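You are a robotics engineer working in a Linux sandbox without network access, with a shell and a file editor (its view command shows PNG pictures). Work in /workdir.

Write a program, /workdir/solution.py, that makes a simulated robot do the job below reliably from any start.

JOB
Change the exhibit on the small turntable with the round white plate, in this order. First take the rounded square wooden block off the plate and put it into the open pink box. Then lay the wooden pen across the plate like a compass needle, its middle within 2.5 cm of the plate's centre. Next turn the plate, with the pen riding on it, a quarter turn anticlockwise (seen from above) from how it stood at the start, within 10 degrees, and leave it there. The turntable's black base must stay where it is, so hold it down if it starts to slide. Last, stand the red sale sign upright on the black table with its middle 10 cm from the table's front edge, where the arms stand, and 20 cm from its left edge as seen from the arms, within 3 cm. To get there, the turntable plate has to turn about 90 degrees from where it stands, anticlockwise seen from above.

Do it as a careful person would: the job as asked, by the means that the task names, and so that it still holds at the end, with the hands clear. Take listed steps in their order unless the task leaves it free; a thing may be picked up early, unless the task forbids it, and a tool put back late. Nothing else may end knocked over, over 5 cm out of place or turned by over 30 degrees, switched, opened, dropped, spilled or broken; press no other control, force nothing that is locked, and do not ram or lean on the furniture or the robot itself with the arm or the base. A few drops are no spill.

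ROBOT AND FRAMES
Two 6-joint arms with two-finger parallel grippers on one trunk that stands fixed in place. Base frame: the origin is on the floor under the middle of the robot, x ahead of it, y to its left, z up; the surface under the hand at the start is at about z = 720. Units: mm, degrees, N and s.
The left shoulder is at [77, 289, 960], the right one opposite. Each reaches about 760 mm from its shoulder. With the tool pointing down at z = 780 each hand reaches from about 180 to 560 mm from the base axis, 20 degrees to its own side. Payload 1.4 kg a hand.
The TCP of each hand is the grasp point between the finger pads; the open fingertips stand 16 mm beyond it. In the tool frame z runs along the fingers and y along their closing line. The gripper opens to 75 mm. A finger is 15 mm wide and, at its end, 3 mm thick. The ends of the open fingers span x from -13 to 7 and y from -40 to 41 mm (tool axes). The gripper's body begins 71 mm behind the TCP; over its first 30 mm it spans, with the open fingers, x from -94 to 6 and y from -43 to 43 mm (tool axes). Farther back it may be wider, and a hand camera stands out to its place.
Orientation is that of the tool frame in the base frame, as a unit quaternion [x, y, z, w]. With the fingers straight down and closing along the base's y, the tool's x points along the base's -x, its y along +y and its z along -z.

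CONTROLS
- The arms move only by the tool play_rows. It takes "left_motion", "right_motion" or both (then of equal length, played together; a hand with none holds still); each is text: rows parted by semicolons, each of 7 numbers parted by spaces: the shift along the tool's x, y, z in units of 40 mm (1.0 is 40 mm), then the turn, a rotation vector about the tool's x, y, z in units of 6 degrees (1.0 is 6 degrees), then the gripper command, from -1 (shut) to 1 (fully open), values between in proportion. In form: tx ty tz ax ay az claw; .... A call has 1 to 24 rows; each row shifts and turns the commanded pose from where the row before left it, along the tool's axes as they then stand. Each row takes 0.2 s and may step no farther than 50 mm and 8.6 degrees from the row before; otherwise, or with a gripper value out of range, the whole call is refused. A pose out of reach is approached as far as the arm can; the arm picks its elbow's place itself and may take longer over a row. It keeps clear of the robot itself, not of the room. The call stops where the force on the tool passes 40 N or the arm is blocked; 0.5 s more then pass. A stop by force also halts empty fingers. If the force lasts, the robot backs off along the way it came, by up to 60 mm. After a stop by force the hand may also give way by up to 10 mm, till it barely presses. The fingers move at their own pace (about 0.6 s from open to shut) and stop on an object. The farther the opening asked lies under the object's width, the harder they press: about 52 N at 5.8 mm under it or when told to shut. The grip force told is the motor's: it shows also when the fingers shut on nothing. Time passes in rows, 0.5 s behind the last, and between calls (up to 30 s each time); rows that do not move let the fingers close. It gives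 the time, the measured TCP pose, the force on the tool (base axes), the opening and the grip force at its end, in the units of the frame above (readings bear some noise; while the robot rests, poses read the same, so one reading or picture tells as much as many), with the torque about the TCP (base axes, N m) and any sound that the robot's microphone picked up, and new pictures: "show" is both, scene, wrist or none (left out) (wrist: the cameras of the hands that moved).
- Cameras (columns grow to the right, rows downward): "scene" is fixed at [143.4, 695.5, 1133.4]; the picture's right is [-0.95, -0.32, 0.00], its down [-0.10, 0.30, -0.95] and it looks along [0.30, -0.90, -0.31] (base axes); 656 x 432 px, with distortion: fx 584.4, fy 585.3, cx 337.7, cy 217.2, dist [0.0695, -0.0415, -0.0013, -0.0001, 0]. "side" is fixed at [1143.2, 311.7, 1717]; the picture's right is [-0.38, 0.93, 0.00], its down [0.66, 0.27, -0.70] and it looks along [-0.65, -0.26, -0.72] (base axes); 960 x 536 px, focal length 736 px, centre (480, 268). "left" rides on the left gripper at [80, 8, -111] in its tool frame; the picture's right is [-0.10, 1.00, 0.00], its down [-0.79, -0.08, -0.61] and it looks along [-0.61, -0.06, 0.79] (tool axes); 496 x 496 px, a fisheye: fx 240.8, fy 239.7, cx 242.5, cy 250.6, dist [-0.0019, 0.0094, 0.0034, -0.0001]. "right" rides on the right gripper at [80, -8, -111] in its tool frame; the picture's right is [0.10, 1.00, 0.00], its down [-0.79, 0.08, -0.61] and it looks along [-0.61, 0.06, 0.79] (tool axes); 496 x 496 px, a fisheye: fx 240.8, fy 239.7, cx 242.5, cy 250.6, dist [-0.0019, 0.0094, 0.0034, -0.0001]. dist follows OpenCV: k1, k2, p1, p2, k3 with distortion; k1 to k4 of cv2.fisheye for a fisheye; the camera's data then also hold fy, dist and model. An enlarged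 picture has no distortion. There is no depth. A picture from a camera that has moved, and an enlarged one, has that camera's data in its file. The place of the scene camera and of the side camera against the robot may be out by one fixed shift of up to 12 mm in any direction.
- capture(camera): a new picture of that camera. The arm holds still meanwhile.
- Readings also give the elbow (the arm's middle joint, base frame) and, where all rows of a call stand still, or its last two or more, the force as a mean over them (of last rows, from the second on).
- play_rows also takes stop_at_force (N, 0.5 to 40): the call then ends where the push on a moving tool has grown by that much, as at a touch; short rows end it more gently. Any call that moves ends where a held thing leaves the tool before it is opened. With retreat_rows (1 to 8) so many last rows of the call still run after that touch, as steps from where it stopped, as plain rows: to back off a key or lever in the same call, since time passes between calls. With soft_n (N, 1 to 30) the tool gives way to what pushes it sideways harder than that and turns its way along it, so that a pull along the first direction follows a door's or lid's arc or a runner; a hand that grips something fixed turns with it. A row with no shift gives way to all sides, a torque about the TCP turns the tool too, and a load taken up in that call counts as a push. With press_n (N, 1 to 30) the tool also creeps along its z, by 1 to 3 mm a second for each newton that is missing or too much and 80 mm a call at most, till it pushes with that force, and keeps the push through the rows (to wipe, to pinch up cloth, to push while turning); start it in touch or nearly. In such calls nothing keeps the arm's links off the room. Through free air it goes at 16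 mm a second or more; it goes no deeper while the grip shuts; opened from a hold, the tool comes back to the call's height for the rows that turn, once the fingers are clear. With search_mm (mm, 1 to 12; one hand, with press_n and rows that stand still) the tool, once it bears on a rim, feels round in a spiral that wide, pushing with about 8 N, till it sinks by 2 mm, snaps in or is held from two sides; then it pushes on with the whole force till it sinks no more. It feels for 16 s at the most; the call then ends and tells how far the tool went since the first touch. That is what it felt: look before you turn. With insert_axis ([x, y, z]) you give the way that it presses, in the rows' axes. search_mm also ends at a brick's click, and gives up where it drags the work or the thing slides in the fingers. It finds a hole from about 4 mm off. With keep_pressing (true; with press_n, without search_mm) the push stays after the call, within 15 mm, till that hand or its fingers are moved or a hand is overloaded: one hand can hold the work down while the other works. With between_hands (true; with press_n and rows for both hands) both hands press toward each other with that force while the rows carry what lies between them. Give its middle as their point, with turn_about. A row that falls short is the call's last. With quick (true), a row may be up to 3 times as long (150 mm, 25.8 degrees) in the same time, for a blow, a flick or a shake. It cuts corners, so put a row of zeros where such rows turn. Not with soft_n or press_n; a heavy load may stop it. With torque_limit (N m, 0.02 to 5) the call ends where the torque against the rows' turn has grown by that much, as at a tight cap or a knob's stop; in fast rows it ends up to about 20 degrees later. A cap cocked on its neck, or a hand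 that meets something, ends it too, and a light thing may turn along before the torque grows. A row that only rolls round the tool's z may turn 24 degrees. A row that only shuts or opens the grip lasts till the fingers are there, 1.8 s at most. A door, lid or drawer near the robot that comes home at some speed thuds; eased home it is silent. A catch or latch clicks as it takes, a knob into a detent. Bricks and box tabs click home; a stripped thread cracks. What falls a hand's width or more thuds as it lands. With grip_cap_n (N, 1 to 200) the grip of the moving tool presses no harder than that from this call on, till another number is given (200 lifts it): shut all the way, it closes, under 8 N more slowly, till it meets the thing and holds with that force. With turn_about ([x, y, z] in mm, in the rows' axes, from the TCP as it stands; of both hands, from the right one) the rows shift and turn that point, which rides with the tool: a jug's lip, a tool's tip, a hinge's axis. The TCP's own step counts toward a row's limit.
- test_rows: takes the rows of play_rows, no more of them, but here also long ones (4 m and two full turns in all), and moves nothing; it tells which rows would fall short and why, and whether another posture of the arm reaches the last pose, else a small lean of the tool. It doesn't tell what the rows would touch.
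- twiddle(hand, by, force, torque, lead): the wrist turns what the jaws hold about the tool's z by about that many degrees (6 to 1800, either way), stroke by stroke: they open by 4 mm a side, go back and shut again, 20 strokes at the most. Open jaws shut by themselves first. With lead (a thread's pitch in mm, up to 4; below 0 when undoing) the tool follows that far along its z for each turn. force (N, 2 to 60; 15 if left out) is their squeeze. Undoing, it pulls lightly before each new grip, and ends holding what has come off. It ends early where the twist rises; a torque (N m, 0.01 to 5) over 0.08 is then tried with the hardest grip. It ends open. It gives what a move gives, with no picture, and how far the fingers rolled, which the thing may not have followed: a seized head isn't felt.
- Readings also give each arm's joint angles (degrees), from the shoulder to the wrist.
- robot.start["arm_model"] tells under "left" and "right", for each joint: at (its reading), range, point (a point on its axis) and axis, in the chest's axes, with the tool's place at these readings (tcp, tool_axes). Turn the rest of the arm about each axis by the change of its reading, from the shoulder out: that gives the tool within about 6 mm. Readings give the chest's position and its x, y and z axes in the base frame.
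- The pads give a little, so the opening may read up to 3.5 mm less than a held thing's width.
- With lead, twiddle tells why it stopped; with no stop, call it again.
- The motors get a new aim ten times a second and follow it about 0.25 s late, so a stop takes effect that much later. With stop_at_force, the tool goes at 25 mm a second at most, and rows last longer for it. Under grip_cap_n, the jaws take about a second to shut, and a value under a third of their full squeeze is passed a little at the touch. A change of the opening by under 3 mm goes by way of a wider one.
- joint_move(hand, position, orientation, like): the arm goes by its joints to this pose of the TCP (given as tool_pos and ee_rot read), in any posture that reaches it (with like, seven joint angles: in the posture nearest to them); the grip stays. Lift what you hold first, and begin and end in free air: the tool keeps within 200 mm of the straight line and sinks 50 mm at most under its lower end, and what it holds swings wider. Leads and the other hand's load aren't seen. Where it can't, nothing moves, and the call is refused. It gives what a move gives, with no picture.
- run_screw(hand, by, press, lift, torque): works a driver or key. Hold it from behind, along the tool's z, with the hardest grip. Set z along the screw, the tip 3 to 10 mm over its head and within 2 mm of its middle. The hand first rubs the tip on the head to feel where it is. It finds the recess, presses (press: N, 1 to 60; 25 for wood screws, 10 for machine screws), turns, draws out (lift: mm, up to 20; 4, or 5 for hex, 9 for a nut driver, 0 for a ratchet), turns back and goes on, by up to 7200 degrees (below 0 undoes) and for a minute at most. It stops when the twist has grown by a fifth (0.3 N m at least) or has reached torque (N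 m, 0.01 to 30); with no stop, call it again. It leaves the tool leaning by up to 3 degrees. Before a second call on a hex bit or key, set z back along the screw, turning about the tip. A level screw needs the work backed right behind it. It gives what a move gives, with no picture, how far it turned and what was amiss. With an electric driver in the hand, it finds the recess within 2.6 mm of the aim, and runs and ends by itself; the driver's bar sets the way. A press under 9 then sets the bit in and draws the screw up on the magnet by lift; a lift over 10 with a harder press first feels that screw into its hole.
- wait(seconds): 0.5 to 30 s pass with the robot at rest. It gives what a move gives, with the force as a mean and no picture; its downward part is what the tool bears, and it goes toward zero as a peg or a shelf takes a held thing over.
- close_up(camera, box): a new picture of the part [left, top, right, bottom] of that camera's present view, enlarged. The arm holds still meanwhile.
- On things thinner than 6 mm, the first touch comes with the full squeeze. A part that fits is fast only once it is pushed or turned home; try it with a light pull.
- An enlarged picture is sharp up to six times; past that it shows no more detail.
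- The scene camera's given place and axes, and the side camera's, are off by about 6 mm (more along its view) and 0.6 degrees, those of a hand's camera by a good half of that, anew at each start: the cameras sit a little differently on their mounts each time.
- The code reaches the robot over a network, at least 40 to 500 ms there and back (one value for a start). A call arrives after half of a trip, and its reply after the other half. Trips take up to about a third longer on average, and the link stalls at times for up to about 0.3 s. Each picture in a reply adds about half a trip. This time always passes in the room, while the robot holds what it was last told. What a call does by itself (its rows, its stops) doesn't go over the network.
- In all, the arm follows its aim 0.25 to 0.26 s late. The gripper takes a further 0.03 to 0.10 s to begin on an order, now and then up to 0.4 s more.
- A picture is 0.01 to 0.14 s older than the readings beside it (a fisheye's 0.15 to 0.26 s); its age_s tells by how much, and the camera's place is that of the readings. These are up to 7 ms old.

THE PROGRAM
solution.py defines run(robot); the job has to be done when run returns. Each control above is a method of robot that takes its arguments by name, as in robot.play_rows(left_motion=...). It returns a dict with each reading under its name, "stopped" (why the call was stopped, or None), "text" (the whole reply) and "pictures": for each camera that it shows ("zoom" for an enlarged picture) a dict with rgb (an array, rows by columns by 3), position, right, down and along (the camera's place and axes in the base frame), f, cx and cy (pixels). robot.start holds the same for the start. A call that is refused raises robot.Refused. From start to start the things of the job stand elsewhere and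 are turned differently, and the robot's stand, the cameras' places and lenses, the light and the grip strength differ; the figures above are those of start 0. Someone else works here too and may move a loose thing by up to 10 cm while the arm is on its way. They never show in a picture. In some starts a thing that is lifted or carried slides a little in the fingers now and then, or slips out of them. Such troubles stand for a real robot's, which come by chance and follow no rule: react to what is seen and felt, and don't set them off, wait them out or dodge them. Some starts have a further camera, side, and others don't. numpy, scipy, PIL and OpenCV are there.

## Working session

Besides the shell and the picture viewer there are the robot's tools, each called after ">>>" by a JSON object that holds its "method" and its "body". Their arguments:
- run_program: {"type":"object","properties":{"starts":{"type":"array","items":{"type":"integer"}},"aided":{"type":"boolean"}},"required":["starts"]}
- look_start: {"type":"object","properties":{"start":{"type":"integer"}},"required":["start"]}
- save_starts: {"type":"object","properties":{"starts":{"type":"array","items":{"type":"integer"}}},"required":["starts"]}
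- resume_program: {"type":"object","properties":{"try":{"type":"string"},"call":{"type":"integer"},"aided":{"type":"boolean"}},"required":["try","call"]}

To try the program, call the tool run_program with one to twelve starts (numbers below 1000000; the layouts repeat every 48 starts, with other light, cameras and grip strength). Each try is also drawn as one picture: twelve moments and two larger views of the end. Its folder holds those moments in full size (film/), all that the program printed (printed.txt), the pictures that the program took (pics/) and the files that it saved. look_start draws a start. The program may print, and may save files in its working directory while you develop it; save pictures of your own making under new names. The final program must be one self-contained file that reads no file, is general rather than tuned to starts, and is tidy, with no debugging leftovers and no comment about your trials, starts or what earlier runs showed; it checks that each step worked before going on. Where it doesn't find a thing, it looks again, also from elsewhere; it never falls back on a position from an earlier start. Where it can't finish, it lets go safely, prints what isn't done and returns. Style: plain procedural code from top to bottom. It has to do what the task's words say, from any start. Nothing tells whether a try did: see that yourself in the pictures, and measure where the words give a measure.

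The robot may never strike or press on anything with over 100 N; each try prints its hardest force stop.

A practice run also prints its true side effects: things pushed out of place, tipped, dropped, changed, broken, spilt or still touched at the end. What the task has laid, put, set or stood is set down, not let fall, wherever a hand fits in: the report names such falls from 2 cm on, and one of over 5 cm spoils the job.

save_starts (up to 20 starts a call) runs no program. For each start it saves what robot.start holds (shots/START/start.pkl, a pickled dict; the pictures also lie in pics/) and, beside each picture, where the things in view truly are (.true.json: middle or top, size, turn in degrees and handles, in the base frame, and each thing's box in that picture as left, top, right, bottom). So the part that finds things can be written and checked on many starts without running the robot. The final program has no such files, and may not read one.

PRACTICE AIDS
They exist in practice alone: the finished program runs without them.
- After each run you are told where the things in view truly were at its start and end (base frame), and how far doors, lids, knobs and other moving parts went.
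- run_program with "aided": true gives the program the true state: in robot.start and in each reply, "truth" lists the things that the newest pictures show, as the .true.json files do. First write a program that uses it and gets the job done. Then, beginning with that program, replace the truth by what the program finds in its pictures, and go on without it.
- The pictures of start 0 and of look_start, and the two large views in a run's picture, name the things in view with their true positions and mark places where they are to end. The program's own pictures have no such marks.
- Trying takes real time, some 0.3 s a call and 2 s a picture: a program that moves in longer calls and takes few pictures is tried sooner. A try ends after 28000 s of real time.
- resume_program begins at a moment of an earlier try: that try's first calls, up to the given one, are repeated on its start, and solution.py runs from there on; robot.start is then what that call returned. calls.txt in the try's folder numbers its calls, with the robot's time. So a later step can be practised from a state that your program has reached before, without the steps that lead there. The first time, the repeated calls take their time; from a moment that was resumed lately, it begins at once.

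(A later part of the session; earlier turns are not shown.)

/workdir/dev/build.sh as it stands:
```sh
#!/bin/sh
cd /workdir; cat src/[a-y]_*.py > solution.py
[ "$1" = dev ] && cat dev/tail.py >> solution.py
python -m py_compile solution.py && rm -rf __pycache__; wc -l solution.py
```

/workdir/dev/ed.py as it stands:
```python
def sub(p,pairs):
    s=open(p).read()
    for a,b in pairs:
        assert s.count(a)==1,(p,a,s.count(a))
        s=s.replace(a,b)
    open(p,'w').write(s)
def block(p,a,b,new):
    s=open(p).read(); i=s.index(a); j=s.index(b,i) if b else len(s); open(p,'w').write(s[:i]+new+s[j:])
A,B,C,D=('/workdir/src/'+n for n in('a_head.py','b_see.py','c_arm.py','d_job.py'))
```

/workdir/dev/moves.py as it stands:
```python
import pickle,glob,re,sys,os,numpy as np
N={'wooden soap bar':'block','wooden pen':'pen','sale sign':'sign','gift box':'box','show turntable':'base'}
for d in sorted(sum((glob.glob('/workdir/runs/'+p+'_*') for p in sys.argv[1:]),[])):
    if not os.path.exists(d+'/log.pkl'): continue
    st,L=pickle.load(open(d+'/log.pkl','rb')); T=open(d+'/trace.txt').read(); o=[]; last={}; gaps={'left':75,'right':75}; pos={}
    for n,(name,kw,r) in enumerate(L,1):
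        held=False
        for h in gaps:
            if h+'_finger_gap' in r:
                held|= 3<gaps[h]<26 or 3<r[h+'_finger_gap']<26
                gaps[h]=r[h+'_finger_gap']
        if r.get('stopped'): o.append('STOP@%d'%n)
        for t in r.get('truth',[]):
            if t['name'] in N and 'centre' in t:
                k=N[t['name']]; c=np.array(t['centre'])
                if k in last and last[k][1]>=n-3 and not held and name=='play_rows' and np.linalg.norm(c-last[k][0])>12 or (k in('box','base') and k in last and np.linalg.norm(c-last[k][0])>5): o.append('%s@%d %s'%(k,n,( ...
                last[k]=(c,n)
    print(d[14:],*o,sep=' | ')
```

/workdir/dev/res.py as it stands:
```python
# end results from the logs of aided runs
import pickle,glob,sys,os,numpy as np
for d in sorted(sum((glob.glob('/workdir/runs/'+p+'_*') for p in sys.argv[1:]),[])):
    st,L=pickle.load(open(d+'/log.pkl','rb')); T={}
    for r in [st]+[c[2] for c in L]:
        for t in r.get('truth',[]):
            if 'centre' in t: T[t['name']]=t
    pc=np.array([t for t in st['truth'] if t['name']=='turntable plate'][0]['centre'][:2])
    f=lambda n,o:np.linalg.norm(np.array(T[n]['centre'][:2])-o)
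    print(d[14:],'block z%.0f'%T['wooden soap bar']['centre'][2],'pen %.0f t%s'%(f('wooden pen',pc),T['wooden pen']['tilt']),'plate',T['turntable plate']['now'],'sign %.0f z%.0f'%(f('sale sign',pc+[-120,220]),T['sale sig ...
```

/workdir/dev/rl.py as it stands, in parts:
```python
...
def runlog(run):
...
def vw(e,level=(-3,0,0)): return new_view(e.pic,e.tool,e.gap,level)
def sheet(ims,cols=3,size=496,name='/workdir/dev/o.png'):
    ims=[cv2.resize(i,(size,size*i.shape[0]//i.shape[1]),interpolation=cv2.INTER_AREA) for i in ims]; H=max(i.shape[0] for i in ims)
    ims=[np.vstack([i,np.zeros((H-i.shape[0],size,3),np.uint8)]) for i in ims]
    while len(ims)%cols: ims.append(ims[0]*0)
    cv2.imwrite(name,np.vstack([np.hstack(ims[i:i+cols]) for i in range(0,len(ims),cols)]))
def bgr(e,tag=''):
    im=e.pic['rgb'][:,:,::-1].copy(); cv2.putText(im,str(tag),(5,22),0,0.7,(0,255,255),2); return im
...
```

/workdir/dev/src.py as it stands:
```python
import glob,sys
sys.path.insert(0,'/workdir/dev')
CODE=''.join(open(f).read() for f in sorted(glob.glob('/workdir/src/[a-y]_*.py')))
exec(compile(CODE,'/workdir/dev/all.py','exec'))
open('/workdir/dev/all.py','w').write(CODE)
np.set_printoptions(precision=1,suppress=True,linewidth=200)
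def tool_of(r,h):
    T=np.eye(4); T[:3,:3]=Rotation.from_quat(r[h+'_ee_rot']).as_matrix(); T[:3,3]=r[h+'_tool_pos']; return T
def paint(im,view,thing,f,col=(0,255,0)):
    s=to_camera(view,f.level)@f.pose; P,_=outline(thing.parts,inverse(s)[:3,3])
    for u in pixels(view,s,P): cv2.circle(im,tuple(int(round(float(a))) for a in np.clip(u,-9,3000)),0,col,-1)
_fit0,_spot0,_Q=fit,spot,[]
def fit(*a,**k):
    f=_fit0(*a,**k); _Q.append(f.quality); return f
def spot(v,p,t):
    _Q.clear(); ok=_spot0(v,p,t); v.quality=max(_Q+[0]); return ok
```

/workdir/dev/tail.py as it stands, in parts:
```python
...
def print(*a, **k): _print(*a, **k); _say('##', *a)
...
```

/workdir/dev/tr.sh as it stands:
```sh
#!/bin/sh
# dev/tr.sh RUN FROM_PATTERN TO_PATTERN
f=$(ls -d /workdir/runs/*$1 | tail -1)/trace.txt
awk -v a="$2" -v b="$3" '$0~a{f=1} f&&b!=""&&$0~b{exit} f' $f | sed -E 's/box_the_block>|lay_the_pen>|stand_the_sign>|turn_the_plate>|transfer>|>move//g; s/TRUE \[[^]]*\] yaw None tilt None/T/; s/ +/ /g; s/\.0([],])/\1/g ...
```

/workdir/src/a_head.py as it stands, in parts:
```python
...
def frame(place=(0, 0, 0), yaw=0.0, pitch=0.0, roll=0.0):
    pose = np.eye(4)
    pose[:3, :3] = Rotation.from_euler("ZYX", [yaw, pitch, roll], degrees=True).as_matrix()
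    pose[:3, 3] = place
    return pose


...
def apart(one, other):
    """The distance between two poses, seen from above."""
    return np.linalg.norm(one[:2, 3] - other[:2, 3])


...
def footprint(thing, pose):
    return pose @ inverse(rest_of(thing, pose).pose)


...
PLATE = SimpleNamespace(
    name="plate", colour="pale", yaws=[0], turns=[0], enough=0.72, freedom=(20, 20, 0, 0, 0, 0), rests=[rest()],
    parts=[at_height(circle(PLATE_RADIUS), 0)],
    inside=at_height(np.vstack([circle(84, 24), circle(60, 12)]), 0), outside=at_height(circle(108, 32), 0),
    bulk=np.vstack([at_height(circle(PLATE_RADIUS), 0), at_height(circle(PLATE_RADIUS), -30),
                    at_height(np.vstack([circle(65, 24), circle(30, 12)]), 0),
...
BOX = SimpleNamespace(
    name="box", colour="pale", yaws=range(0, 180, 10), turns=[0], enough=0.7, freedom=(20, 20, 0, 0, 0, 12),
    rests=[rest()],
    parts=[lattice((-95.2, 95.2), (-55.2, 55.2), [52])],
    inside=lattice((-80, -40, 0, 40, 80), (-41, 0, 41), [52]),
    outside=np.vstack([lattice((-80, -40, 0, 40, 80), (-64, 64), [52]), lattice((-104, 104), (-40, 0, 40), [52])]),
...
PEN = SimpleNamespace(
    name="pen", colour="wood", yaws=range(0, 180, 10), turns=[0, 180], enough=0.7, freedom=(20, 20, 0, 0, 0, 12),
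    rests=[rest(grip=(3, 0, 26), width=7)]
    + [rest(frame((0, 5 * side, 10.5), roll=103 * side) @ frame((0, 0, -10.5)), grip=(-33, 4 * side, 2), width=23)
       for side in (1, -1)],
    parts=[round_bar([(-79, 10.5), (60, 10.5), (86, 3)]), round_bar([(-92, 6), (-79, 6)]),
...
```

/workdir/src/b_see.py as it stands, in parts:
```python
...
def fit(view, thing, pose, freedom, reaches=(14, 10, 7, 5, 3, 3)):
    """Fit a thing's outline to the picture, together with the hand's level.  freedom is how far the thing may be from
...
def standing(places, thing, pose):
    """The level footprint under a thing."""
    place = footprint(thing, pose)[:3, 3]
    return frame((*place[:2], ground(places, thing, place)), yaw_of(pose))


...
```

>>> {"method": "run_program", "body": {"starts": [61,65,66,69,70,71,72,73,74,75,76,77], "aided": true}}

```text
start 61: the program ran to its end; ended at 237 s after 125 calls; force stops 0; side effects: none; picture: runs/018_start61/film.png
truly, at the start (base frame, mm): wooden soap bar middle [430.0, -110.0, 782.0], turned -90.0 degrees; gift box top [408.0, -314.0, 724.0], turned 78.0 degrees; wooden pen middle [349.0, 183.0, 741.0], turned 0.0 degrees; show turntable top top [430.0, -100.0, 762.0], turned -90.0 degrees; turntable plate middle [430.0, -100.0, 758.0], turned to 0.0 degrees (shut 0.0, open 360.0); sale sign middle [603.0, 53.0, 805.0], turned -90.0 degrees; display table front strip top [355.0, -350.0, 720.0], turned -90.0 degrees; show turntable middle [411.0, -100.0, 736.0], turned -90.0 degrees; turntable key middle [318.0, -100.0, 745.0], slid to -0.0 (shut 0.0, open 3.0); gift box middle [408.0, -314.0, 746.0], turned 78.0 degrees
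truly, at the end (base frame, mm): wooden soap bar middle [403.0, -314.0, 743.0], turned -180.0 degrees; gift box top [408.0, -314.0, 724.0], turned 78.0 degrees; wooden pen middle [429.0, -101.0, 783.0], turned 41.0 degrees; show turntable top top [430.0, -100.0, 762.0], turned 2.0 degrees; turntable plate middle [430.0, -100.0, 758.0], turned to 92.5 degrees (shut 0.0, open 360.0); sale sign middle [322.0, 127.0, 805.0], turned -88.0 degrees; display table front strip top [355.0, -350.0, 720.0], turned -90.0 degrees; show turntable middle [411.0, -100.0, 736.0], turned -90.0 degrees; gift box middle [408.0, -314.0, 746.0], turned 78.0 degrees; turntable key middle [318.0, -100.0, 745.0], slid to -0.0 (shut 0.0, open 3.0); near case latch middle [683.0, -374.0, 888.0], turned to 176.0 degrees (shut 0.0, open 176.0)
truly, parts that move: turntable plate turns from 0 (shut) to 360 (open) degrees: 0 at the start, -4.9 to 92.5 on the way, 92.5 at the end; turntable key slides from 0 (shut) to 3 (open) mm: -0 at the start, -0 to -0 on the way, -0 at the end; near case latch turns from 0 (shut) to 176 (open) degrees: 176 at the start, 176 to 176 on the way, 176 at the end
done
calls 125 pictures 32 cpu 19

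start 65: the program ran to its end; ended at 205 s after 124 calls; force stops 0; side effects: none; picture: runs/018_start65/film.png
truly, at the start (base frame, mm): wooden soap bar middle [430.0, -60.0, 782.0], turned -90.0 degrees; gift box top [317.0, -342.0, 724.0], turned -72.0 degrees; wooden pen middle [494.0, 130.0, 741.0], turned 0.0 degrees; show turntable top top [430.0, -50.0, 762.0], turned -90.0 degrees; turntable plate middle [430.0, -50.0, 758.0], turned to 0.0 degrees (shut 0.0, open 360.0); sale sign middle [613.0, -75.0, 805.0], turned -90.0 degrees; display table front strip top [355.0, -300.0, 720.0], turned -90.0 degrees; show turntable middle [411.0, -50.0, 736.0], turned -90.0 degrees; turntable key middle [318.0, -50.0, 745.0], slid to -0.0 (shut 0.0, open 3.0); gift box middle [317.0, -342.0, 746.0], turned -72.0 degrees; near case latch middle [683.0, -324.0, 888.0], turned to 176.0 degrees (shut 0.0, open 176.0)
truly, at the end (base frame, mm): wooden soap bar middle [315.0, -343.0, 743.0], turned 171.0 degrees; gift box top [317.0, -342.0, 724.0], turned -72.0 degrees; wooden pen middle [429.0, -53.0, 783.0], turned 42.0 degrees; show turntable top top [430.0, -50.0, 762.0], turned -2.0 degrees; turntable plate middle [430.0, -50.0, 758.0], turned to 87.7 degrees (shut 0.0, open 360.0); sale sign middle [308.0, 168.0, 805.0], turned -86.0 degrees; display table front strip top [355.0, -300.0, 720.0], turned -90.0 degrees; show turntable middle [411.0, -50.0, 736.0], turned -90.0 degrees; gift box middle [317.0, -342.0, 746.0], turned -72.0 degrees; turntable key middle [318.0, -50.0, 745.0], slid to -0.0 (shut 0.0, open 3.0); near case latch middle [683.0, -324.0, 888.0], turned to 176.0 degrees (shut 0.0, open 176.0); near stay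 arm middle [538.0, -694.0, 982.0], turned to -0.0 degrees (shut -4.0, open 175.0)
truly, parts that move: turntable plate turns from 0 (shut) to 360 (open) degrees: 0 at the start, -2.3 to 87.7 on the way, 87.7 at the end; turntable key slides from 0 (shut) to 3 (open) mm: -0 at the start, -0 to -0 on the way, -0 at the end; near case latch turns from 0 (shut) to 176 (open) degrees: 176 at the start, 176 to 176 on the way, 176 at the end; near stay arm turns from -4 (shut) to 175 (open) degrees: -0 at the start, -0 to -0 on the way, -0 at the end
done
calls 124 pictures 32 cpu 20

start 66: the program ran to its end; ended at 179 s after 117 calls; force stops 0; side effects: none; picture: runs/018_start66/film.png
truly, at the start (base frame, mm): wooden soap bar middle [430.0, -110.0, 782.0], turned -90.0 degrees; gift box top [332.0, -276.0, 724.0], turned -171.0 degrees; wooden pen middle [483.0, 169.0, 741.0], turned 0.0 degrees; show turntable top top [430.0, -100.0, 762.0], turned -90.0 degrees; turntable plate middle [430.0, -100.0, 758.0], turned to 0.0 degrees (shut 0.0, open 360.0); sale sign middle [638.0, 51.0, 805.0], turned -90.0 degrees; display table front strip top [355.0, -350.0, 720.0], turned -90.0 degrees; show turntable middle [411.0, -100.0, 736.0], turned -90.0 degrees; turntable key middle [318.0, -100.0, 745.0], slid to -0.0 (shut 0.0, open 3.0); gift box middle [332.0, -276.0, 746.0], turned -171.0 degrees
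truly, at the end (base frame, mm): wooden soap bar middle [329.0, -277.0, 743.0], turned -179.0 degrees; gift box top [332.0, -276.0, 724.0], turned -171.0 degrees; wooden pen middle [428.0, -102.0, 783.0], turned 43.0 degrees; show turntable top top [430.0, -100.0, 762.0], turned -3.0 degrees; turntable plate middle [430.0, -100.0, 758.0], turned to 87.0 degrees (shut 0.0, open 360.0); sale sign middle [312.0, 126.0, 805.0], turned -91.0 degrees; display table front strip top [355.0, -350.0, 720.0], turned -90.0 degrees; show turntable middle [411.0, -100.0, 736.0], turned -90.0 degrees; gift box middle [332.0, -276.0, 746.0], turned -171.0 degrees; turntable key middle [318.0, -100.0, 745.0], slid to -0.0 (shut 0.0, open 3.0); near case latch middle [683.0, -374.0, 888.0], turned to 176.0 degrees (shut 0.0, open 176.0)
truly, parts that move: turntable plate turns from 0 (shut) to 360 (open) degrees: 0 at the start, -7.2 to 87.1 on the way, 87 at the end; turntable key slides from 0 (shut) to 3 (open) mm: -0 at the start, -0 to -0 on the way, -0 at the end; near case latch turns from 0 (shut) to 176 (open) degrees: 176 at the start, 176 to 176 on the way, 176 at the end
done
calls 117 pictures 30 cpu 19

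start 69: the program ran to its end; ended at 293 s after 165 calls; force stops 0; side effects: none; picture: runs/018_start69/film.png
truly, at the start (base frame, mm): wooden soap bar middle [480.0, -10.0, 782.0], turned -90.0 degrees; gift box top [432.0, -315.0, 724.0], turned 83.0 degrees; wooden pen middle [516.0, 245.0, 741.0], turned 0.0 degrees; show turntable top top [480.0, 0.0, 762.0], turned -90.0 degrees; turntable plate middle [480.0, 0.0, 758.0], turned to 0.0 degrees (shut 0.0, open 360.0); sale sign middle [753.0, 179.0, 805.0], turned -90.0 degrees; display table front strip top [405.0, -250.0, 720.0], turned -90.0 degrees; show turntable middle [461.0, 0.0, 736.0], turned -90.0 degrees; turntable key middle [368.0, 0.0, 745.0], slid to -0.0 (shut 0.0, open 3.0); gift box middle [432.0, -315.0, 746.0], turned 83.0 degrees
truly, at the end (base frame, mm): wooden soap bar middle [433.0, -316.0, 743.0], turned -179.0 degrees; gift box top [432.0, -315.0, 724.0], turned 83.0 degrees; wooden pen middle [477.0, -4.0, 783.0], turned 53.0 degrees; show turntable top top [480.0, 0.0, 762.0], turned -2.0 degrees; turntable plate middle [480.0, 0.0, 758.0], turned to 88.3 degrees (shut 0.0, open 360.0); sale sign middle [351.0, 221.0, 805.0], turned -90.0 degrees; display table front strip top [405.0, -250.0, 720.0], turned -90.0 degrees; show turntable middle [461.0, 0.0, 736.0], turned -90.0 degrees; gift box middle [432.0, -315.0, 746.0], turned 83.0 degrees; turntable key middle [368.0, 0.0, 745.0], slid to -0.0 (shut 0.0, open 3.0); near case latch middle [733.0, -274.0, 888.0], turned to 176.0 degrees (shut 0.0, open 176.0); near stay arm middle [588.0, -644.0, 982.0], turned to -0.0 degrees (shut -4.0, open 175.0)
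truly, parts that move: turntable plate turns from 0 (shut) to 360 (open) degrees: 0 at the start, -3 to 88.3 on the way, 88.3 at the end; turntable key slides from 0 (shut) to 3 (open) mm: -0 at the start, -0 to -0 on the way, -0 at the end; near case latch turns from 0 (shut) to 176 (open) degrees: 176 at the start, 176 to 176 on the way, 176 at the end; near stay arm turns from -4 (shut) to 175 (open) degrees: -0 at the start, -0 to -0 on the way, -0 at the end
setback: the sign isn't at its place
done
calls 165 pictures 40 cpu 24

start 70: the program ran to its end; ended at 223 s after 131 calls; force stops 0; side effects: none; picture: runs/018_start70/film.png
truly, at the start (base frame, mm): wooden soap bar middle [430.0, -110.0, 782.0], turned -90.0 degrees; gift box top [293.0, -330.0, 724.0], turned -59.0 degrees; wooden pen middle [403.0, 183.0, 741.0], turned 0.0 degrees; show turntable top top [430.0, -100.0, 762.0], turned -90.0 degrees; turntable plate middle [430.0, -100.0, 758.0], turned to 0.0 degrees (shut 0.0, open 360.0); sale sign middle [642.0, -142.0, 805.0], turned -90.0 degrees; display table front strip top [355.0, -350.0, 720.0], turned -90.0 degrees; show turntable middle [411.0, -100.0, 736.0], turned -90.0 degrees; gift box middle [293.0, -330.0, 746.0], turned -59.0 degrees; turntable key middle [318.0, -100.0, 745.0], slid to -0.0 (shut 0.0, open 3.0); near case latch middle [683.0, -374.0, 888.0], turned to 176.0 degrees (shut 0.0, open 176.0)
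truly, at the end (base frame, mm): wooden soap bar middle [295.0, -327.0, 743.0], turned 111.0 degrees; gift box top [293.0, -330.0, 724.0], turned -59.0 degrees; wooden pen middle [426.0, -100.0, 783.0], turned 42.0 degrees; show turntable top top [430.0, -100.0, 762.0], turned 0.0 degrees; turntable plate middle [430.0, -100.0, 758.0], turned to 90.4 degrees (shut 0.0, open 360.0); sale sign middle [320.0, 112.0, 805.0], turned -88.0 degrees; display table front strip top [355.0, -350.0, 720.0], turned -90.0 degrees; show turntable middle [411.0, -100.0, 736.0], turned -90.0 degrees; gift box middle [293.0, -330.0, 746.0], turned -59.0 degrees; turntable key middle [318.0, -100.0, 745.0], slid to -0.0 (shut 0.0, open 3.0); near case latch middle [683.0, -374.0, 888.0], turned to 176.0 degrees (shut 0.0, open 176.0)
truly, parts that move: turntable plate turns from 0 (shut) to 360 (open) degrees: 0 at the start, -1.4 to 90.4 on the way, 90.4 at the end; turntable key slides from 0 (shut) to 3 (open) mm: -0 at the start, -0 to -0 on the way, -0 at the end; near case latch turns from 0 (shut) to 176 (open) degrees: 176 at the start, 176 to 176 on the way, 176 at the end
done
calls 131 pictures 33 cpu 22

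start 71: the program ran to its end; ended at 211 s after 136 calls; force stops 0; side effects: none; picture: runs/018_start71/film.png
truly, at the start (base frame, mm): wooden soap bar middle [480.0, -60.0, 782.0], turned -90.0 degrees; gift box top [421.0, -379.0, 724.0], turned 34.0 degrees; wooden pen middle [491.0, 106.0, 741.0], turned 0.0 degrees; show turntable top top [480.0, -50.0, 762.0], turned -90.0 degrees; turntable plate middle [480.0, -50.0, 758.0], turned to 0.0 degrees (shut 0.0, open 360.0); sale sign middle [643.0, 128.0, 805.0], turned -90.0 degrees; display table front strip top [405.0, -300.0, 720.0], turned -90.0 degrees; show turntable middle [461.0, -50.0, 736.0], turned -90.0 degrees; turntable key middle [368.0, -50.0, 745.0], slid to -0.0 (shut 0.0, open 3.0); gift box middle [421.0, -379.0, 746.0], turned 34.0 degrees
truly, at the end (base frame, mm): wooden soap bar middle [416.0, -380.0, 743.0], turned 163.0 degrees; gift box top [421.0, -379.0, 724.0], turned 34.0 degrees; wooden pen middle [479.0, -49.0, 783.0], turned 44.0 degrees; show turntable top top [480.0, -50.0, 762.0], turned -2.0 degrees; turntable plate middle [480.0, -50.0, 758.0], turned to 87.8 degrees (shut 0.0, open 360.0); sale sign middle [362.0, 168.0, 805.0], turned -89.0 degrees; display table front strip top [405.0, -300.0, 720.0], turned -90.0 degrees; show turntable middle [461.0, -50.0, 736.0], turned -90.0 degrees; gift box middle [421.0, -379.0, 746.0], turned 34.0 degrees; turntable key middle [368.0, -50.0, 745.0], slid to -0.0 (shut 0.0, open 3.0); near case latch middle [733.0, -324.0, 888.0], turned to 176.0 degrees (shut 0.0, open 176.0)
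truly, parts that move: turntable plate turns from 0 (shut) to 360 (open) degrees: 0 at the start, -10.1 to 87.8 on the way, 87.8 at the end; turntable key slides from 0 (shut) to 3 (open) mm: -0 at the start, -0 to -0 on the way, -0 at the end; near case latch turns from 0 (shut) to 176 (open) degrees: 176 at the start, 176 to 176 on the way, 176 at the end; near stay arm turns from -4 (shut) to 175 (open) degrees: -0 at the start, -0 to -0 on the way, -0 at the end
done
calls 136 pictures 34 cpu 24

start 72: the program ran to its end; ended at 246 s after 160 calls; force stops 0; side effects: none; picture: runs/018_start72/film.png
truly, at the start (base frame, mm): wooden soap bar middle [480.0, -60.0, 782.0], turned -90.0 degrees; gift box top [469.0, -330.0, 724.0], turned -95.0 degrees; wooden pen middle [501.0, 107.0, 741.0], turned 0.0 degrees; show turntable top top [480.0, -50.0, 762.0], turned -90.0 degrees; turntable plate middle [480.0, -50.0, 758.0], turned to 0.0 degrees (shut 0.0, open 360.0); sale sign middle [714.0, 182.0, 805.0], turned -90.0 degrees; display table front strip top [405.0, -300.0, 720.0], turned -90.0 degrees; show turntable middle [461.0, -50.0, 736.0], turned -90.0 degrees; turntable key middle [368.0, -50.0, 745.0], slid to -0.0 (shut 0.0, open 3.0); gift box middle [469.0, -330.0, 746.0], turned -95.0 degrees
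truly, at the end (base frame, mm): wooden soap bar middle [471.0, -331.0, 743.0], turned 176.0 degrees; gift box top [469.0, -330.0, 724.0], turned -95.0 degrees; wooden pen middle [481.0, -50.0, 783.0], turned 48.0 degrees; show turntable top top [480.0, -50.0, 762.0], turned 0.0 degrees; turntable plate middle [480.0, -50.0, 758.0], turned to 90.1 degrees (shut 0.0, open 360.0); sale sign middle [357.0, 169.0, 805.0], turned -101.0 degrees; display table front strip top [405.0, -300.0, 720.0], turned -90.0 degrees; show turntable middle [461.0, -50.0, 736.0], turned -90.0 degrees; gift box middle [469.0, -330.0, 746.0], turned -95.0 degrees; turntable key middle [368.0, -50.0, 745.0], slid to -0.0 (shut 0.0, open 3.0); near case latch middle [733.0, -324.0, 888.0], turned to 176.0 degrees (shut 0.0, open 176.0)
truly, parts that move: turntable plate turns from 0 (shut) to 360 (open) degrees: 0 at the start, -4.1 to 90.1 on the way, 90.1 at the end; turntable key slides from 0 (shut) to 3 (open) mm: -0 at the start, -0 to -0 on the way, -0 at the end; near case latch turns from 0 (shut) to 176 (open) degrees: 176 at the start, 176 to 176 on the way, 176 at the end; near stay arm turns from -4 (shut) to 175 (open) degrees: -0 at the start, -0 to -0 on the way, -0 at the end
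setback: the sign isn't at its place
done
calls 160 pictures 38 cpu 25

start 73: the program ran to its end; ended at 228 s after 153 calls; force stops 0; side effects: none; picture: runs/018_start73/film.png
truly, at the start (base frame, mm): wooden soap bar middle [480.0, -110.0, 782.0], turned -90.0 degrees; gift box top [422.0, -349.0, 724.0], turned 12.0 degrees; wooden pen middle [428.0, 61.0, 741.0], turned 0.0 degrees; show turntable top top [480.0, -100.0, 762.0], turned -90.0 degrees; turntable plate middle [480.0, -100.0, 758.0], turned to 0.0 degrees (shut 0.0, open 360.0); sale sign middle [646.0, 127.0, 805.0], turned -90.0 degrees; display table front strip top [405.0, -350.0, 720.0], turned -90.0 degrees; show turntable middle [461.0, -100.0, 736.0], turned -90.0 degrees; turntable key middle [368.0, -100.0, 745.0], slid to -0.0 (shut 0.0, open 3.0); gift box middle [422.0, -349.0, 746.0], turned 12.0 degrees
truly, at the end (base frame, mm): wooden soap bar middle [419.0, -351.0, 743.0], turned 175.0 degrees; gift box top [422.0, -349.0, 724.0], turned 12.0 degrees; wooden pen middle [482.0, -102.0, 783.0], turned 46.0 degrees; show turntable top top [480.0, -100.0, 762.0], turned -2.0 degrees; turntable plate middle [480.0, -100.0, 758.0], turned to 88.0 degrees (shut 0.0, open 360.0); sale sign middle [360.0, 125.0, 805.0], turned -89.0 degrees; display table front strip top [405.0, -350.0, 720.0], turned -90.0 degrees; show turntable middle [461.0, -100.0, 736.0], turned -90.0 degrees; gift box middle [422.0, -349.0, 746.0], turned 12.0 degrees; turntable key middle [368.0, -100.0, 745.0], slid to -0.0 (shut 0.0, open 3.0); near case latch middle [733.0, -374.0, 888.0], turned to 176.0 degrees (shut 0.0, open 176.0)
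truly, parts that move: turntable plate turns from 0 (shut) to 360 (open) degrees: 0 at the start, -3.4 to 88 on the way, 88 at the end; turntable key slides from 0 (shut) to 3 (open) mm: -0 at the start, -0 to -0 on the way, -0 at the end; near case latch turns from 0 (shut) to 176 (open) degrees: 176 at the start, 176 to 176 on the way, 176 at the end
setback: the fingers missed the block
done
calls 153 pictures 37 cpu 22

start 74: the program ran to its end; ended at 220 s after 137 calls; force stops 0; side effects: none; picture: runs/018_start74/film.png
truly, at the start (base frame, mm): wooden soap bar middle [430.0, -110.0, 782.0], turned -90.0 degrees; gift box top [333.0, -340.0, 724.0], turned 159.0 degrees; wooden pen middle [316.0, 102.0, 741.0], turned 0.0 degrees; show turntable top top [430.0, -100.0, 762.0], turned -90.0 degrees; turntable plate middle [430.0, -100.0, 758.0], turned to 0.0 degrees (shut 0.0, open 360.0); sale sign middle [641.0, -66.0, 805.0], turned -90.0 degrees; display table front strip top [355.0, -350.0, 720.0], turned -90.0 degrees; show turntable middle [411.0, -100.0, 736.0], turned -90.0 degrees; turntable key middle [318.0, -100.0, 745.0], slid to -0.0 (shut 0.0, open 3.0); gift box middle [333.0, -340.0, 746.0], turned 159.0 degrees
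truly, at the end (base frame, mm): wooden soap bar middle [329.0, -340.0, 743.0], turned 173.0 degrees; gift box top [333.0, -340.0, 724.0], turned 159.0 degrees; wooden pen middle [425.0, -97.0, 783.0], turned 33.0 degrees; show turntable top top [430.0, -100.0, 762.0], turned 0.0 degrees; turntable plate middle [430.0, -100.0, 758.0], turned to 90.4 degrees (shut 0.0, open 360.0); sale sign middle [320.0, 113.0, 805.0], turned -89.0 degrees; display table front strip top [355.0, -350.0, 720.0], turned -90.0 degrees; show turntable middle [411.0, -100.0, 736.0], turned -90.0 degrees; gift box middle [333.0, -340.0, 746.0], turned 159.0 degrees; turntable key middle [318.0, -100.0, 745.0], slid to -0.0 (shut 0.0, open 3.0); near case latch middle [683.0, -374.0, 888.0], turned to 176.0 degrees (shut 0.0, open 176.0)
truly, parts that move: turntable plate turns from 0 (shut) to 360 (open) degrees: 0 at the start, -3.4 to 90.4 on the way, 90.4 at the end; turntable key slides from 0 (shut) to 3 (open) mm: -0 at the start, -0 to -0 on the way, -0 at the end; near case latch turns from 0 (shut) to 176 (open) degrees: 176 at the start, 176 to 176 on the way, 176 at the end
done
calls 137 pictures 32 cpu 20

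start 75: the program ran to its end; ended at 165 s after 114 calls; force stops 0; side effects: none; picture: runs/018_start75/film.png
truly, at the start (base frame, mm): wooden soap bar middle [430.0, -110.0, 782.0], turned -90.0 degrees; gift box top [384.0, -413.0, 724.0], turned 11.0 degrees; wooden pen middle [335.0, 159.0, 741.0], turned 0.0 degrees; show turntable top top [430.0, -100.0, 762.0], turned -90.0 degrees; turntable plate middle [430.0, -100.0, 758.0], turned to 0.0 degrees (shut 0.0, open 360.0); sale sign middle [596.0, 77.0, 805.0], turned -90.0 degrees; display table front strip top [355.0, -350.0, 720.0], turned -90.0 degrees; show turntable middle [411.0, -100.0, 736.0], turned -90.0 degrees; turntable key middle [318.0, -100.0, 745.0], slid to -0.0 (shut 0.0, open 3.0); gift box middle [384.0, -413.0, 746.0], turned 11.0 degrees; near case latch middle [683.0, -374.0, 888.0], turned to 176.0 degrees (shut 0.0, open 176.0)
truly, at the end (base frame, mm): wooden soap bar middle [384.0, -414.0, 743.0], turned 171.0 degrees; gift box top [384.0, -413.0, 724.0], turned 11.0 degrees; wooden pen middle [430.0, -102.0, 783.0], turned 44.0 degrees; show turntable top top [430.0, -100.0, 762.0], turned -2.0 degrees; turntable plate middle [430.0, -100.0, 758.0], turned to 88.3 degrees (shut 0.0, open 360.0); sale sign middle [309.0, 120.0, 805.0], turned -91.0 degrees; display table front strip top [355.0, -350.0, 720.0], turned -90.0 degrees; show turntable middle [411.0, -100.0, 736.0], turned -90.0 degrees; gift box middle [384.0, -413.0, 746.0], turned 11.0 degrees; turntable key middle [318.0, -100.0, 745.0], slid to -0.0 (shut 0.0, open 3.0); near case latch middle [683.0, -374.0, 888.0], turned to 176.0 degrees (shut 0.0, open 176.0)
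truly, parts that move: turntable plate turns from 0 (shut) to 360 (open) degrees: 0 at the start, -10.1 to 88.3 on the way, 88.3 at the end; turntable key slides from 0 (shut) to 3 (open) mm: -0 at the start, -0 to -0 on the way, -0 at the end; near case latch turns from 0 (shut) to 176 (open) degrees: 176 at the start, 176 to 176 on the way, 176 at the end; near stay arm turns from -4 (shut) to 175 (open) degrees: -0 at the start, -0 to -0 on the way, -0 at the end
done
calls 114 pictures 29 cpu 18

start 76: the program ran to its end; ended at 207 s after 144 calls; force stops 0; side effects: none; picture: runs/018_start76/film.png
truly, at the start (base frame, mm): wooden soap bar middle [430.0, -60.0, 782.0], turned -90.0 degrees; gift box top [377.0, -385.0, 724.0], turned -157.0 degrees; wooden pen middle [351.0, 219.0, 741.0], turned 0.0 degrees; show turntable top top [430.0, -50.0, 762.0], turned -90.0 degrees; turntable plate middle [430.0, -50.0, 758.0], turned to 0.0 degrees (shut 0.0, open 360.0); sale sign middle [677.0, 73.0, 805.0], turned -90.0 degrees; display table front strip top [355.0, -300.0, 720.0], turned -90.0 degrees; show turntable middle [411.0, -50.0, 736.0], turned -90.0 degrees; turntable key middle [318.0, -50.0, 745.0], slid to -0.0 (shut 0.0, open 3.0); gift box middle [377.0, -385.0, 746.0], turned -157.0 degrees; near case latch middle [683.0, -324.0, 888.0], turned to 176.0 degrees (shut 0.0, open 176.0)
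truly, at the end (base frame, mm): wooden soap bar middle [375.0, -387.0, 743.0], turned 172.0 degrees; gift box top [377.0, -385.0, 724.0], turned -157.0 degrees; wooden pen middle [425.0, -49.0, 770.0], turned 57.0 degrees; show turntable top top [430.0, -50.0, 762.0], turned 0.0 degrees; turntable plate middle [430.0, -50.0, 758.0], turned to 90.4 degrees (shut 0.0, open 360.0); sale sign middle [312.0, 170.0, 805.0], turned -90.0 degrees; display table front strip top [355.0, -300.0, 720.0], turned -90.0 degrees; show turntable middle [411.0, -50.0, 736.0], turned -90.0 degrees; gift box middle [377.0, -385.0, 746.0], turned -157.0 degrees; turntable key middle [318.0, -50.0, 745.0], slid to -0.0 (shut 0.0, open 3.0); near case latch middle [683.0, -324.0, 888.0], turned to 176.0 degrees (shut 0.0, open 176.0); near stay arm middle [538.0, -694.0, 982.0], turned to -0.0 degrees (shut -4.0, open 175.0)
truly, parts that move: turntable plate turns from 0 (shut) to 360 (open) degrees: 0 at the start, -12.3 to 90.5 on the way, 90.4 at the end; turntable key slides from 0 (shut) to 3 (open) mm: -0 at the start, -0 to -0 on the way, -0 at the end; near case latch turns from 0 (shut) to 176 (open) degrees: 176 at the start, 176 to 176 on the way, 176 at the end; near stay arm turns from -4 (shut) to 175 (open) degrees: -0 at the start, -0 to -0 on the way, -0 at the end
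setback: the fingers missed the pen
no print match
no print match
done
calls 144 pictures 35 cpu 26

start 77: the program ran to its end; ended at 183 s after 124 calls; force stops 0; side effects: none; picture: runs/018_start77/film.png
truly, at the start (base frame, mm): wooden soap bar middle [430.0, -60.0, 782.0], turned -90.0 degrees; gift box top [289.0, -309.0, 724.0], turned 83.0 degrees; wooden pen middle [335.0, 176.0, 741.0], turned 0.0 degrees; show turntable top top [430.0, -50.0, 762.0], turned -90.0 degrees; turntable plate middle [430.0, -50.0, 758.0], turned to 0.0 degrees (shut 0.0, open 360.0); sale sign middle [541.0, 104.0, 805.0], turned -90.0 degrees; display table front strip top [355.0, -300.0, 720.0], turned -90.0 degrees; show turntable middle [411.0, -50.0, 736.0], turned -90.0 degrees; turntable key middle [318.0, -50.0, 745.0], slid to -0.0 (shut 0.0, open 3.0); gift box middle [289.0, -309.0, 746.0], turned 83.0 degrees; near case latch middle [683.0, -324.0, 888.0], turned to 176.0 degrees (shut 0.0, open 176.0)
truly, at the end (base frame, mm): wooden soap bar middle [290.0, -306.0, 743.0], turned 106.0 degrees; gift box top [289.0, -309.0, 724.0], turned 83.0 degrees; wooden pen middle [424.0, -56.0, 783.0], turned 44.0 degrees; show turntable top top [430.0, -50.0, 762.0], turned -3.0 degrees; turntable plate middle [430.0, -50.0, 758.0], turned to 86.8 degrees (shut 0.0, open 360.0); sale sign middle [305.0, 171.0, 805.0], turned -89.0 degrees; display table front strip top [355.0, -300.0, 720.0], turned -90.0 degrees; show turntable middle [411.0, -50.0, 736.0], turned -90.0 degrees; gift box middle [289.0, -309.0, 746.0], turned 83.0 degrees; turntable key middle [318.0, -50.0, 745.0], slid to -0.0 (shut 0.0, open 3.0); near case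 latch middle [683.0, -324.0, 888.0], turned to 176.0 degrees (shut 0.0, open 176.0); near stay arm middle [538.0, -694.0, 982.0], turned to -0.0 degrees (shut -4.0, open 175.0)
truly, parts that move: turntable plate turns from 0 (shut) to 360 (open) degrees: 0 at the start, -4.8 to 86.8 on the way, 86.8 at the end; turntable key slides from 0 (shut) to 3 (open) mm: -0 at the start, -0 to -0 on the way, -0 at the end; near case latch turns from 0 (shut) to 176 (open) degrees: 176 at the start, 176 to 176 on the way, 176 at the end; near stay arm turns from -4 (shut) to 175 (open) degrees: -0 at the start, -0 to -0 on the way, -0 at the end
done
calls 124 pictures 32 cpu 19
```

```bash
cd /workdir && python dev/res.py 018; python dev/score.py 018; python dev/moves.py '018'
```

```text
018_start61 block z743 pen 1 t0 plate 92.5 sign 14 z805
018_start65 block z743 pen 3 t0 plate 87.7 sign 3 z805
018_start66 block z743 pen 3 t0 plate 87.0 sign 6 z805
018_start69 block z743 pen 5 t0 plate 88.3 sign 9 z805
018_start70 block z743 pen 4 t0 plate 90.4 sign 13 z805
018_start71 block z743 pen 1 t0 plate 87.8 sign 3 z805
018_start72 block z743 pen 1 t0 plate 90.1 sign 3 z805
018_start73 block z743 pen 3 t0 plate 88.0 sign 5 z805
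018_start74 block z743 pen 6 t0 plate 90.4 sign 12 z805
018_start75 block z743 pen 2 t0 plate 88.3 sign 1 z805
018_start76 block z743 pen 5 t103 plate 90.4 sign 2 z805
018_start77 block z743 pen 8 t0 plate 86.8 sign 5 z805
018_start61 | b2 p0 s1 | plate@5 q0.91 off34 | no box@21 q0.03 | plate@35 q0.99 off40
018_start65 | b1 p1 s1 | no box@22 q0.00
018_start66 | b1 p0 s1 | no box@23 q0.53
018_start69 | b2 p0 s1 s0 | no box@22 q0.00
018_start70 | b2 p0 s4 | no box@22 q0.00
018_start71 | b2 p0 s0 | pen@5 q0.94 off437 | no box@23 q0.66 | pen@38 q0.88 off424 | no pen@42 q0.51 | no pen@43 q0.52
018_start72 | b2 p3 s1 s0 | no box@24 q0.00
018_start73 | b2 p0 s0 | no box@36 q0.00 | no sign@111 q0.62 | no sign@113 q0.00
018_start74 | b1 p0 s1 | no box@23 q0.00
018_start75 | b2 p0 s1 | no box@24 q0.00
018_start76 | b1 p0 s1 | no box@24 q0.00
018_start77 | b1 p1 s1 | no box@24 q0.00
018_start61
018_start65
018_start66
018_start69
018_start70 | block@14 [29 -7  0]
018_start71 | block@14 [ -3 -30   0]
018_start72
018_start73 | block@17 [-48   8   0]
018_start74
018_start75
018_start76 | pen@40 [ -3 -83 -13]
018_start77
```

```bash
cd /workdir && dev/tr.sh 018_start71 'lay_the_pen' 'set_down' | cut -c1-260; grep -B4 "print " runs/018_start76/trace.txt | grep -v level | cut -c1-150; python - <<'E'
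exec(open('/workdir/dev/rl.py').read().split("if __name__")[0])
ims=[]
E=runlog('018_start71')
for n in (5,38,42): ims.append(bgr(E[n],'71 %d'%n))
E=runlog('018_start76'); z=[n for n in E if E[n].zoom]
for n in (z[0],z[-2],z[-1]): ims.append(bgr(E[n],'76 %d'%n))
sheet(ims)
E
```

```text
37-37 r find>take_over>park>travel 1 [ 320 -310 980] y0 p15 err [-0.8 0.1 0.2] 0.3 gap 36.1 F [-2 -1 -4]38 L; plate q0.98 at [486.7 -41.9 762. ] T 1.3; pen q0.88 at [ 400.3 -308.4 720. ] yaw 106 tilt 0 TRUE [491, 106, 741] yaw 0.0 tilt 0 ; level [0.8 3.1 2.6]
40-41 r pick_up>advance 11 [ 399 -303 837] y106 p0 err [3.8 1.1 1.7] 0.8 gap 75.0 F [ 0 -1 -1]
42 L; plate q0.30 NOT FOUND T 1.3; pen q0.51 NOT FOUND TRUE [491, 106, 741] yaw 0.0 tilt 0 ; level [ 7.4 1. -2.2]
43 L; plate q0.32 NOT FOUND T 1.3; pen q0.52 NOT FOUND TRUE [491, 106, 741] yaw 0.0 tilt 0 ; level [ 7.4 1. -2.2]
44-44 r pick_up>locate>travel 1 [ 340 -260 950] y0 p8 err [0.4 0.6 1. ] 0.1 gap 75.0 F [-2 0 -3]
45 L; plate q0.99 at [481. -56.6 762. ] T 1.3; pen q0.97 at [492.5 100.6 720. ] yaw -0 tilt 0 TRUE [491, 106, 741] yaw 0.0 tilt 0 ; level [ 8.6 0.5 -2. ]
46-47 r pick_up>advance 21 [474 101 831] y-0 p35 err [ 1. 1. -0.5] 0.3 gap 75.0 F [-1 -1 0]
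48 L; plate q0.97 at [493.7 -49.5 762. ] T 1.3; pen q0.96 at [503. 105.9 720. ] yaw 1 tilt 0 TRUE [491, 106, 741] yaw 0.0 tilt 0 ; level [ 0.4 2. -0.6]
49-50 r pick_up 1 [498 106 785] y1 p40 err [ 1.9 -0.9 0.8] 0.3 gap 51.4 F [0 1 0]
51-51 r pick_up 1 [498 106 760] y1 p40 err [-1.4 0.3 0.6] 0.4 gap 51.4 F [0 0 2]
53-53 r pick_up 1 [497 106 799] y0 p40 err [ 0. -0.2 -0.9] 0.2 gap 6.0 F [ 2 4 -3]
54 L; held q0.82/0.93 [503. 105.9 761.2] yaw 0 tilt 1 change [-0.1 0.1 2.1 -0.2 0.5 -0.3] TRUE ([491, 106, 779], 0, 1); plate q0.99 at [494.1 -49.4 762. ] T 1.3; level [ 0.2 2.1 -0.4]
55-55 r carry>advance 11 [489 -45 828] y-44 p41 err [-1.6 -0. -1.1] 0.6 gap 6.0 F [ 3 4 -1]
56 L; held q0.86/0.93 [492.9 -49.5 790.8] yaw -44 tilt 1 change [ 0.7 0.5 0. 0. 0. -0. ] TRUE ([482, -39, 809], -45, 1); plate q0.98 at [490.5 -58.7 762. ] T 1.3; level [-1.6 1.9 -1.1]

72 LOOK lay_the_pen>inspect_exhibit>read_plate
    plate q0.98 at [430.4 -56.8 762. ] yaw -0 tilt 0  TRUE [430.0, -50.0, 758.0] yaw None tilt None -8.8
    pen q0.95 at [420.3 -68.6 774.9] yaw -43 tilt 103  TRUE [432.0, -45.0, 770.0] yaw -42.0 tilt 103 
    print -9.0
--
75 LOOK turn_the_plate>inspect_exhibit>read_plate
    plate q0.97 at [429.7 -57.6 762. ] yaw -0 tilt 0  TRUE [430.0, -50.0, 758.0] yaw None tilt None -8.8
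    pen q0.94 at [419.6 -69.4 774.9] yaw -43 tilt 103  TRUE [432.0, -45.0, 770.0] yaw -42.0 tilt 103 
    print -9.5
--
86 LOOK turn_the_plate>inspect_exhibit>read_plate
    plate q0.95 at [430.4 -56.6 762. ] yaw -0 tilt 0  TRUE [430.0, -50.0, 758.0] yaw None tilt None 80.0
    pen q0.83 at [441.1 -70.1 774.9] yaw 46 tilt 103  TRUE [425.0, -48.0, 770.0] yaw 47.0 tilt 103 
    print None
--
98 LOOK turn_the_plate>inspect_exhibit>read_plate
    plate q0.97 at [429.3 -58.1 762. ] yaw -0 tilt 0  TRUE [430.0, -50.0, 758.0] yaw None tilt None 90.4
    pen q0.85 at [441.9 -69.5 774.9] yaw 56 tilt 103  TRUE [425.0, -49.0, 770.0] yaw 57.0 tilt 103 
    print 90.0
--
140 LOOK check_the_exhibit>turn_the_plate>inspect_exhibit>read_plate
    plate q0.97 at [428.  -58.5 762. ] yaw -0 tilt 0  TRUE [430.0, -50.0, 758.0] yaw None tilt None 90.4
    pen q0.84 at [440.9 -69.8 774.9] yaw 56 tilt 103  TRUE [425.0, -49.0, 770.0] yaw 57.0 tilt 103 
    print None
```

View /workdir/dev/o.png

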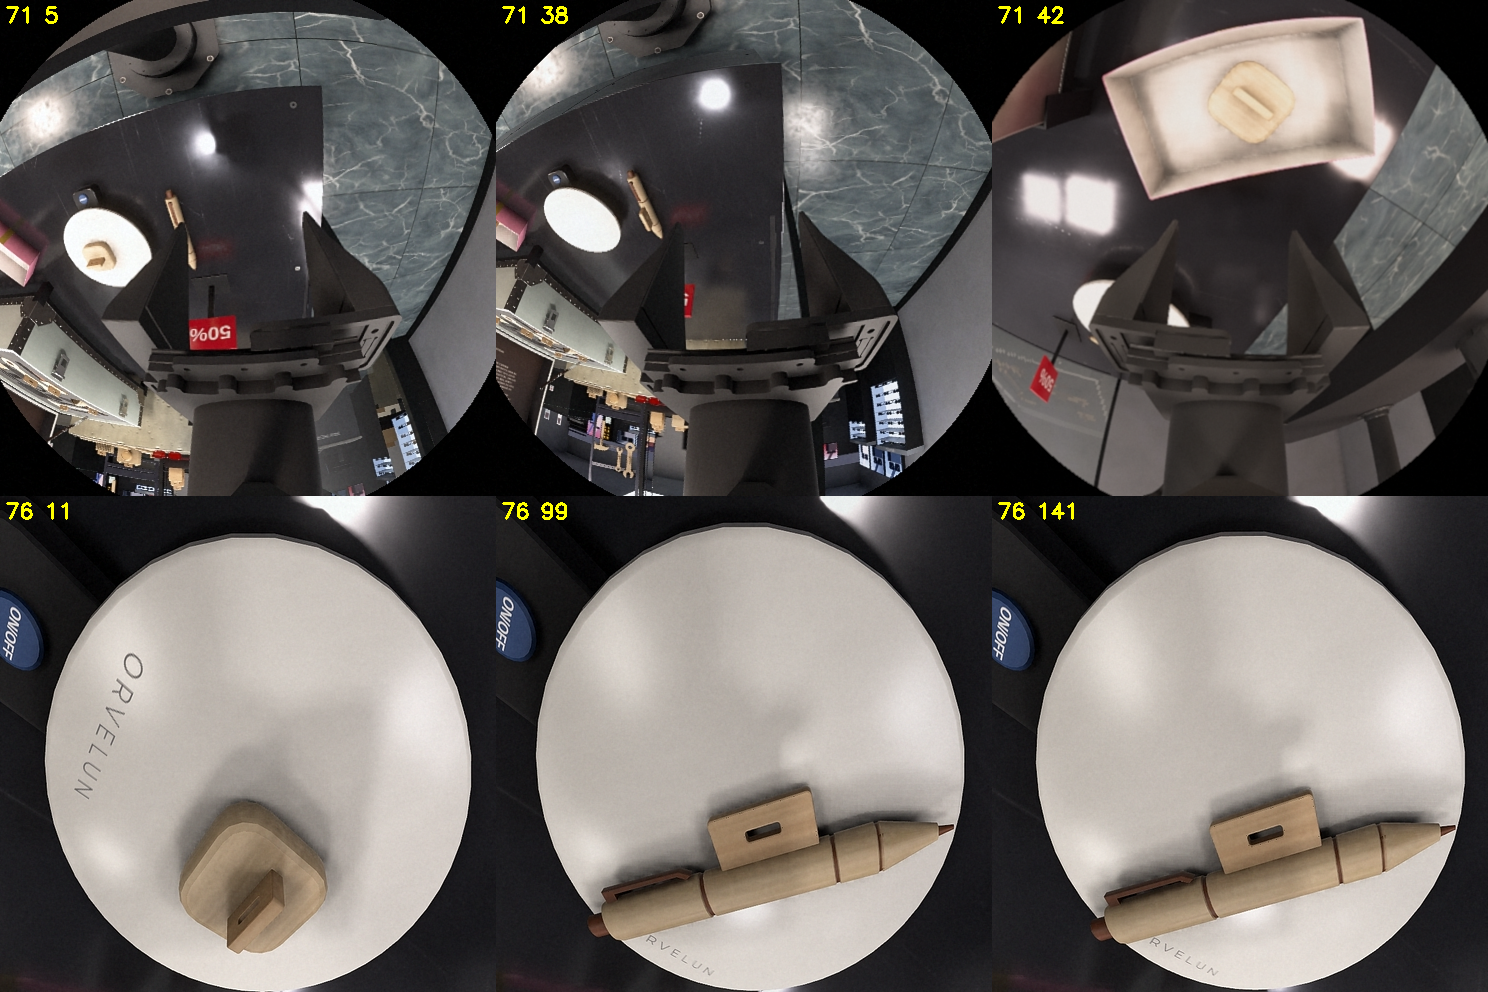

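```bash
cd /workdir && python - <<'E'
exec(open('dev/ed.py').read())
block(B,'def spot(','    found = fits([standing','''def unlikeliness(places, thing, pose):
    """What a fit's quality loses where the thing wouldn't rest on what is under it, where the plate would have jumped,
    or where the pen may be the box's inside, which looks much like it from afar."""
    loss = 0.15 if abs(footprint(thing, pose)[2, 3] - standing(places, thing, pose)[2, 3]) > 10 else 0.0
    if thing is PLATE and "plate" in places:
        loss += apart(pose, places["plate"]) / 500
    if thing is PEN and "box" in places and apart(pose, places["box"]) < 130:
        loss += 0.25
    return loss


def spot(view, places, thing):
    """Whether the view shows the thing.  If it does, the thing's place and the hand's level are brought up to date."""
    def fits(poses):
        fitted = [fit(view, thing, pose @ frame(yaw=turn) @ lie.pose, thing.freedom)
                  for pose in poses for turn in thing.turns for lie in thing.rests]
        for one in fitted:
            one.quality -= unlikeliness(places, thing, one.pose)
        return fitted

''')
E
dev/build.sh dev; python - <<'E'
exec(open('/workdir/dev/rl.py').read().split("if __name__")[0])
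E=runlog('018_start71'); P={}
v=vw(E[2]); spot(v,P,PLATE); spot(v,P,BOX)
for n in 5,38:
    v=vw(E[n]); print(spot(v,P,PLATE),spot(v,P,PEN),P.get('pen',np.eye(4))[:3,3],np.array(_Q).round(2).max())
E
```

```text
1215 solution.py
True True [492.6 108.5 720. ] 0.93
True True [498.9 109.  720. ] 0.96
```

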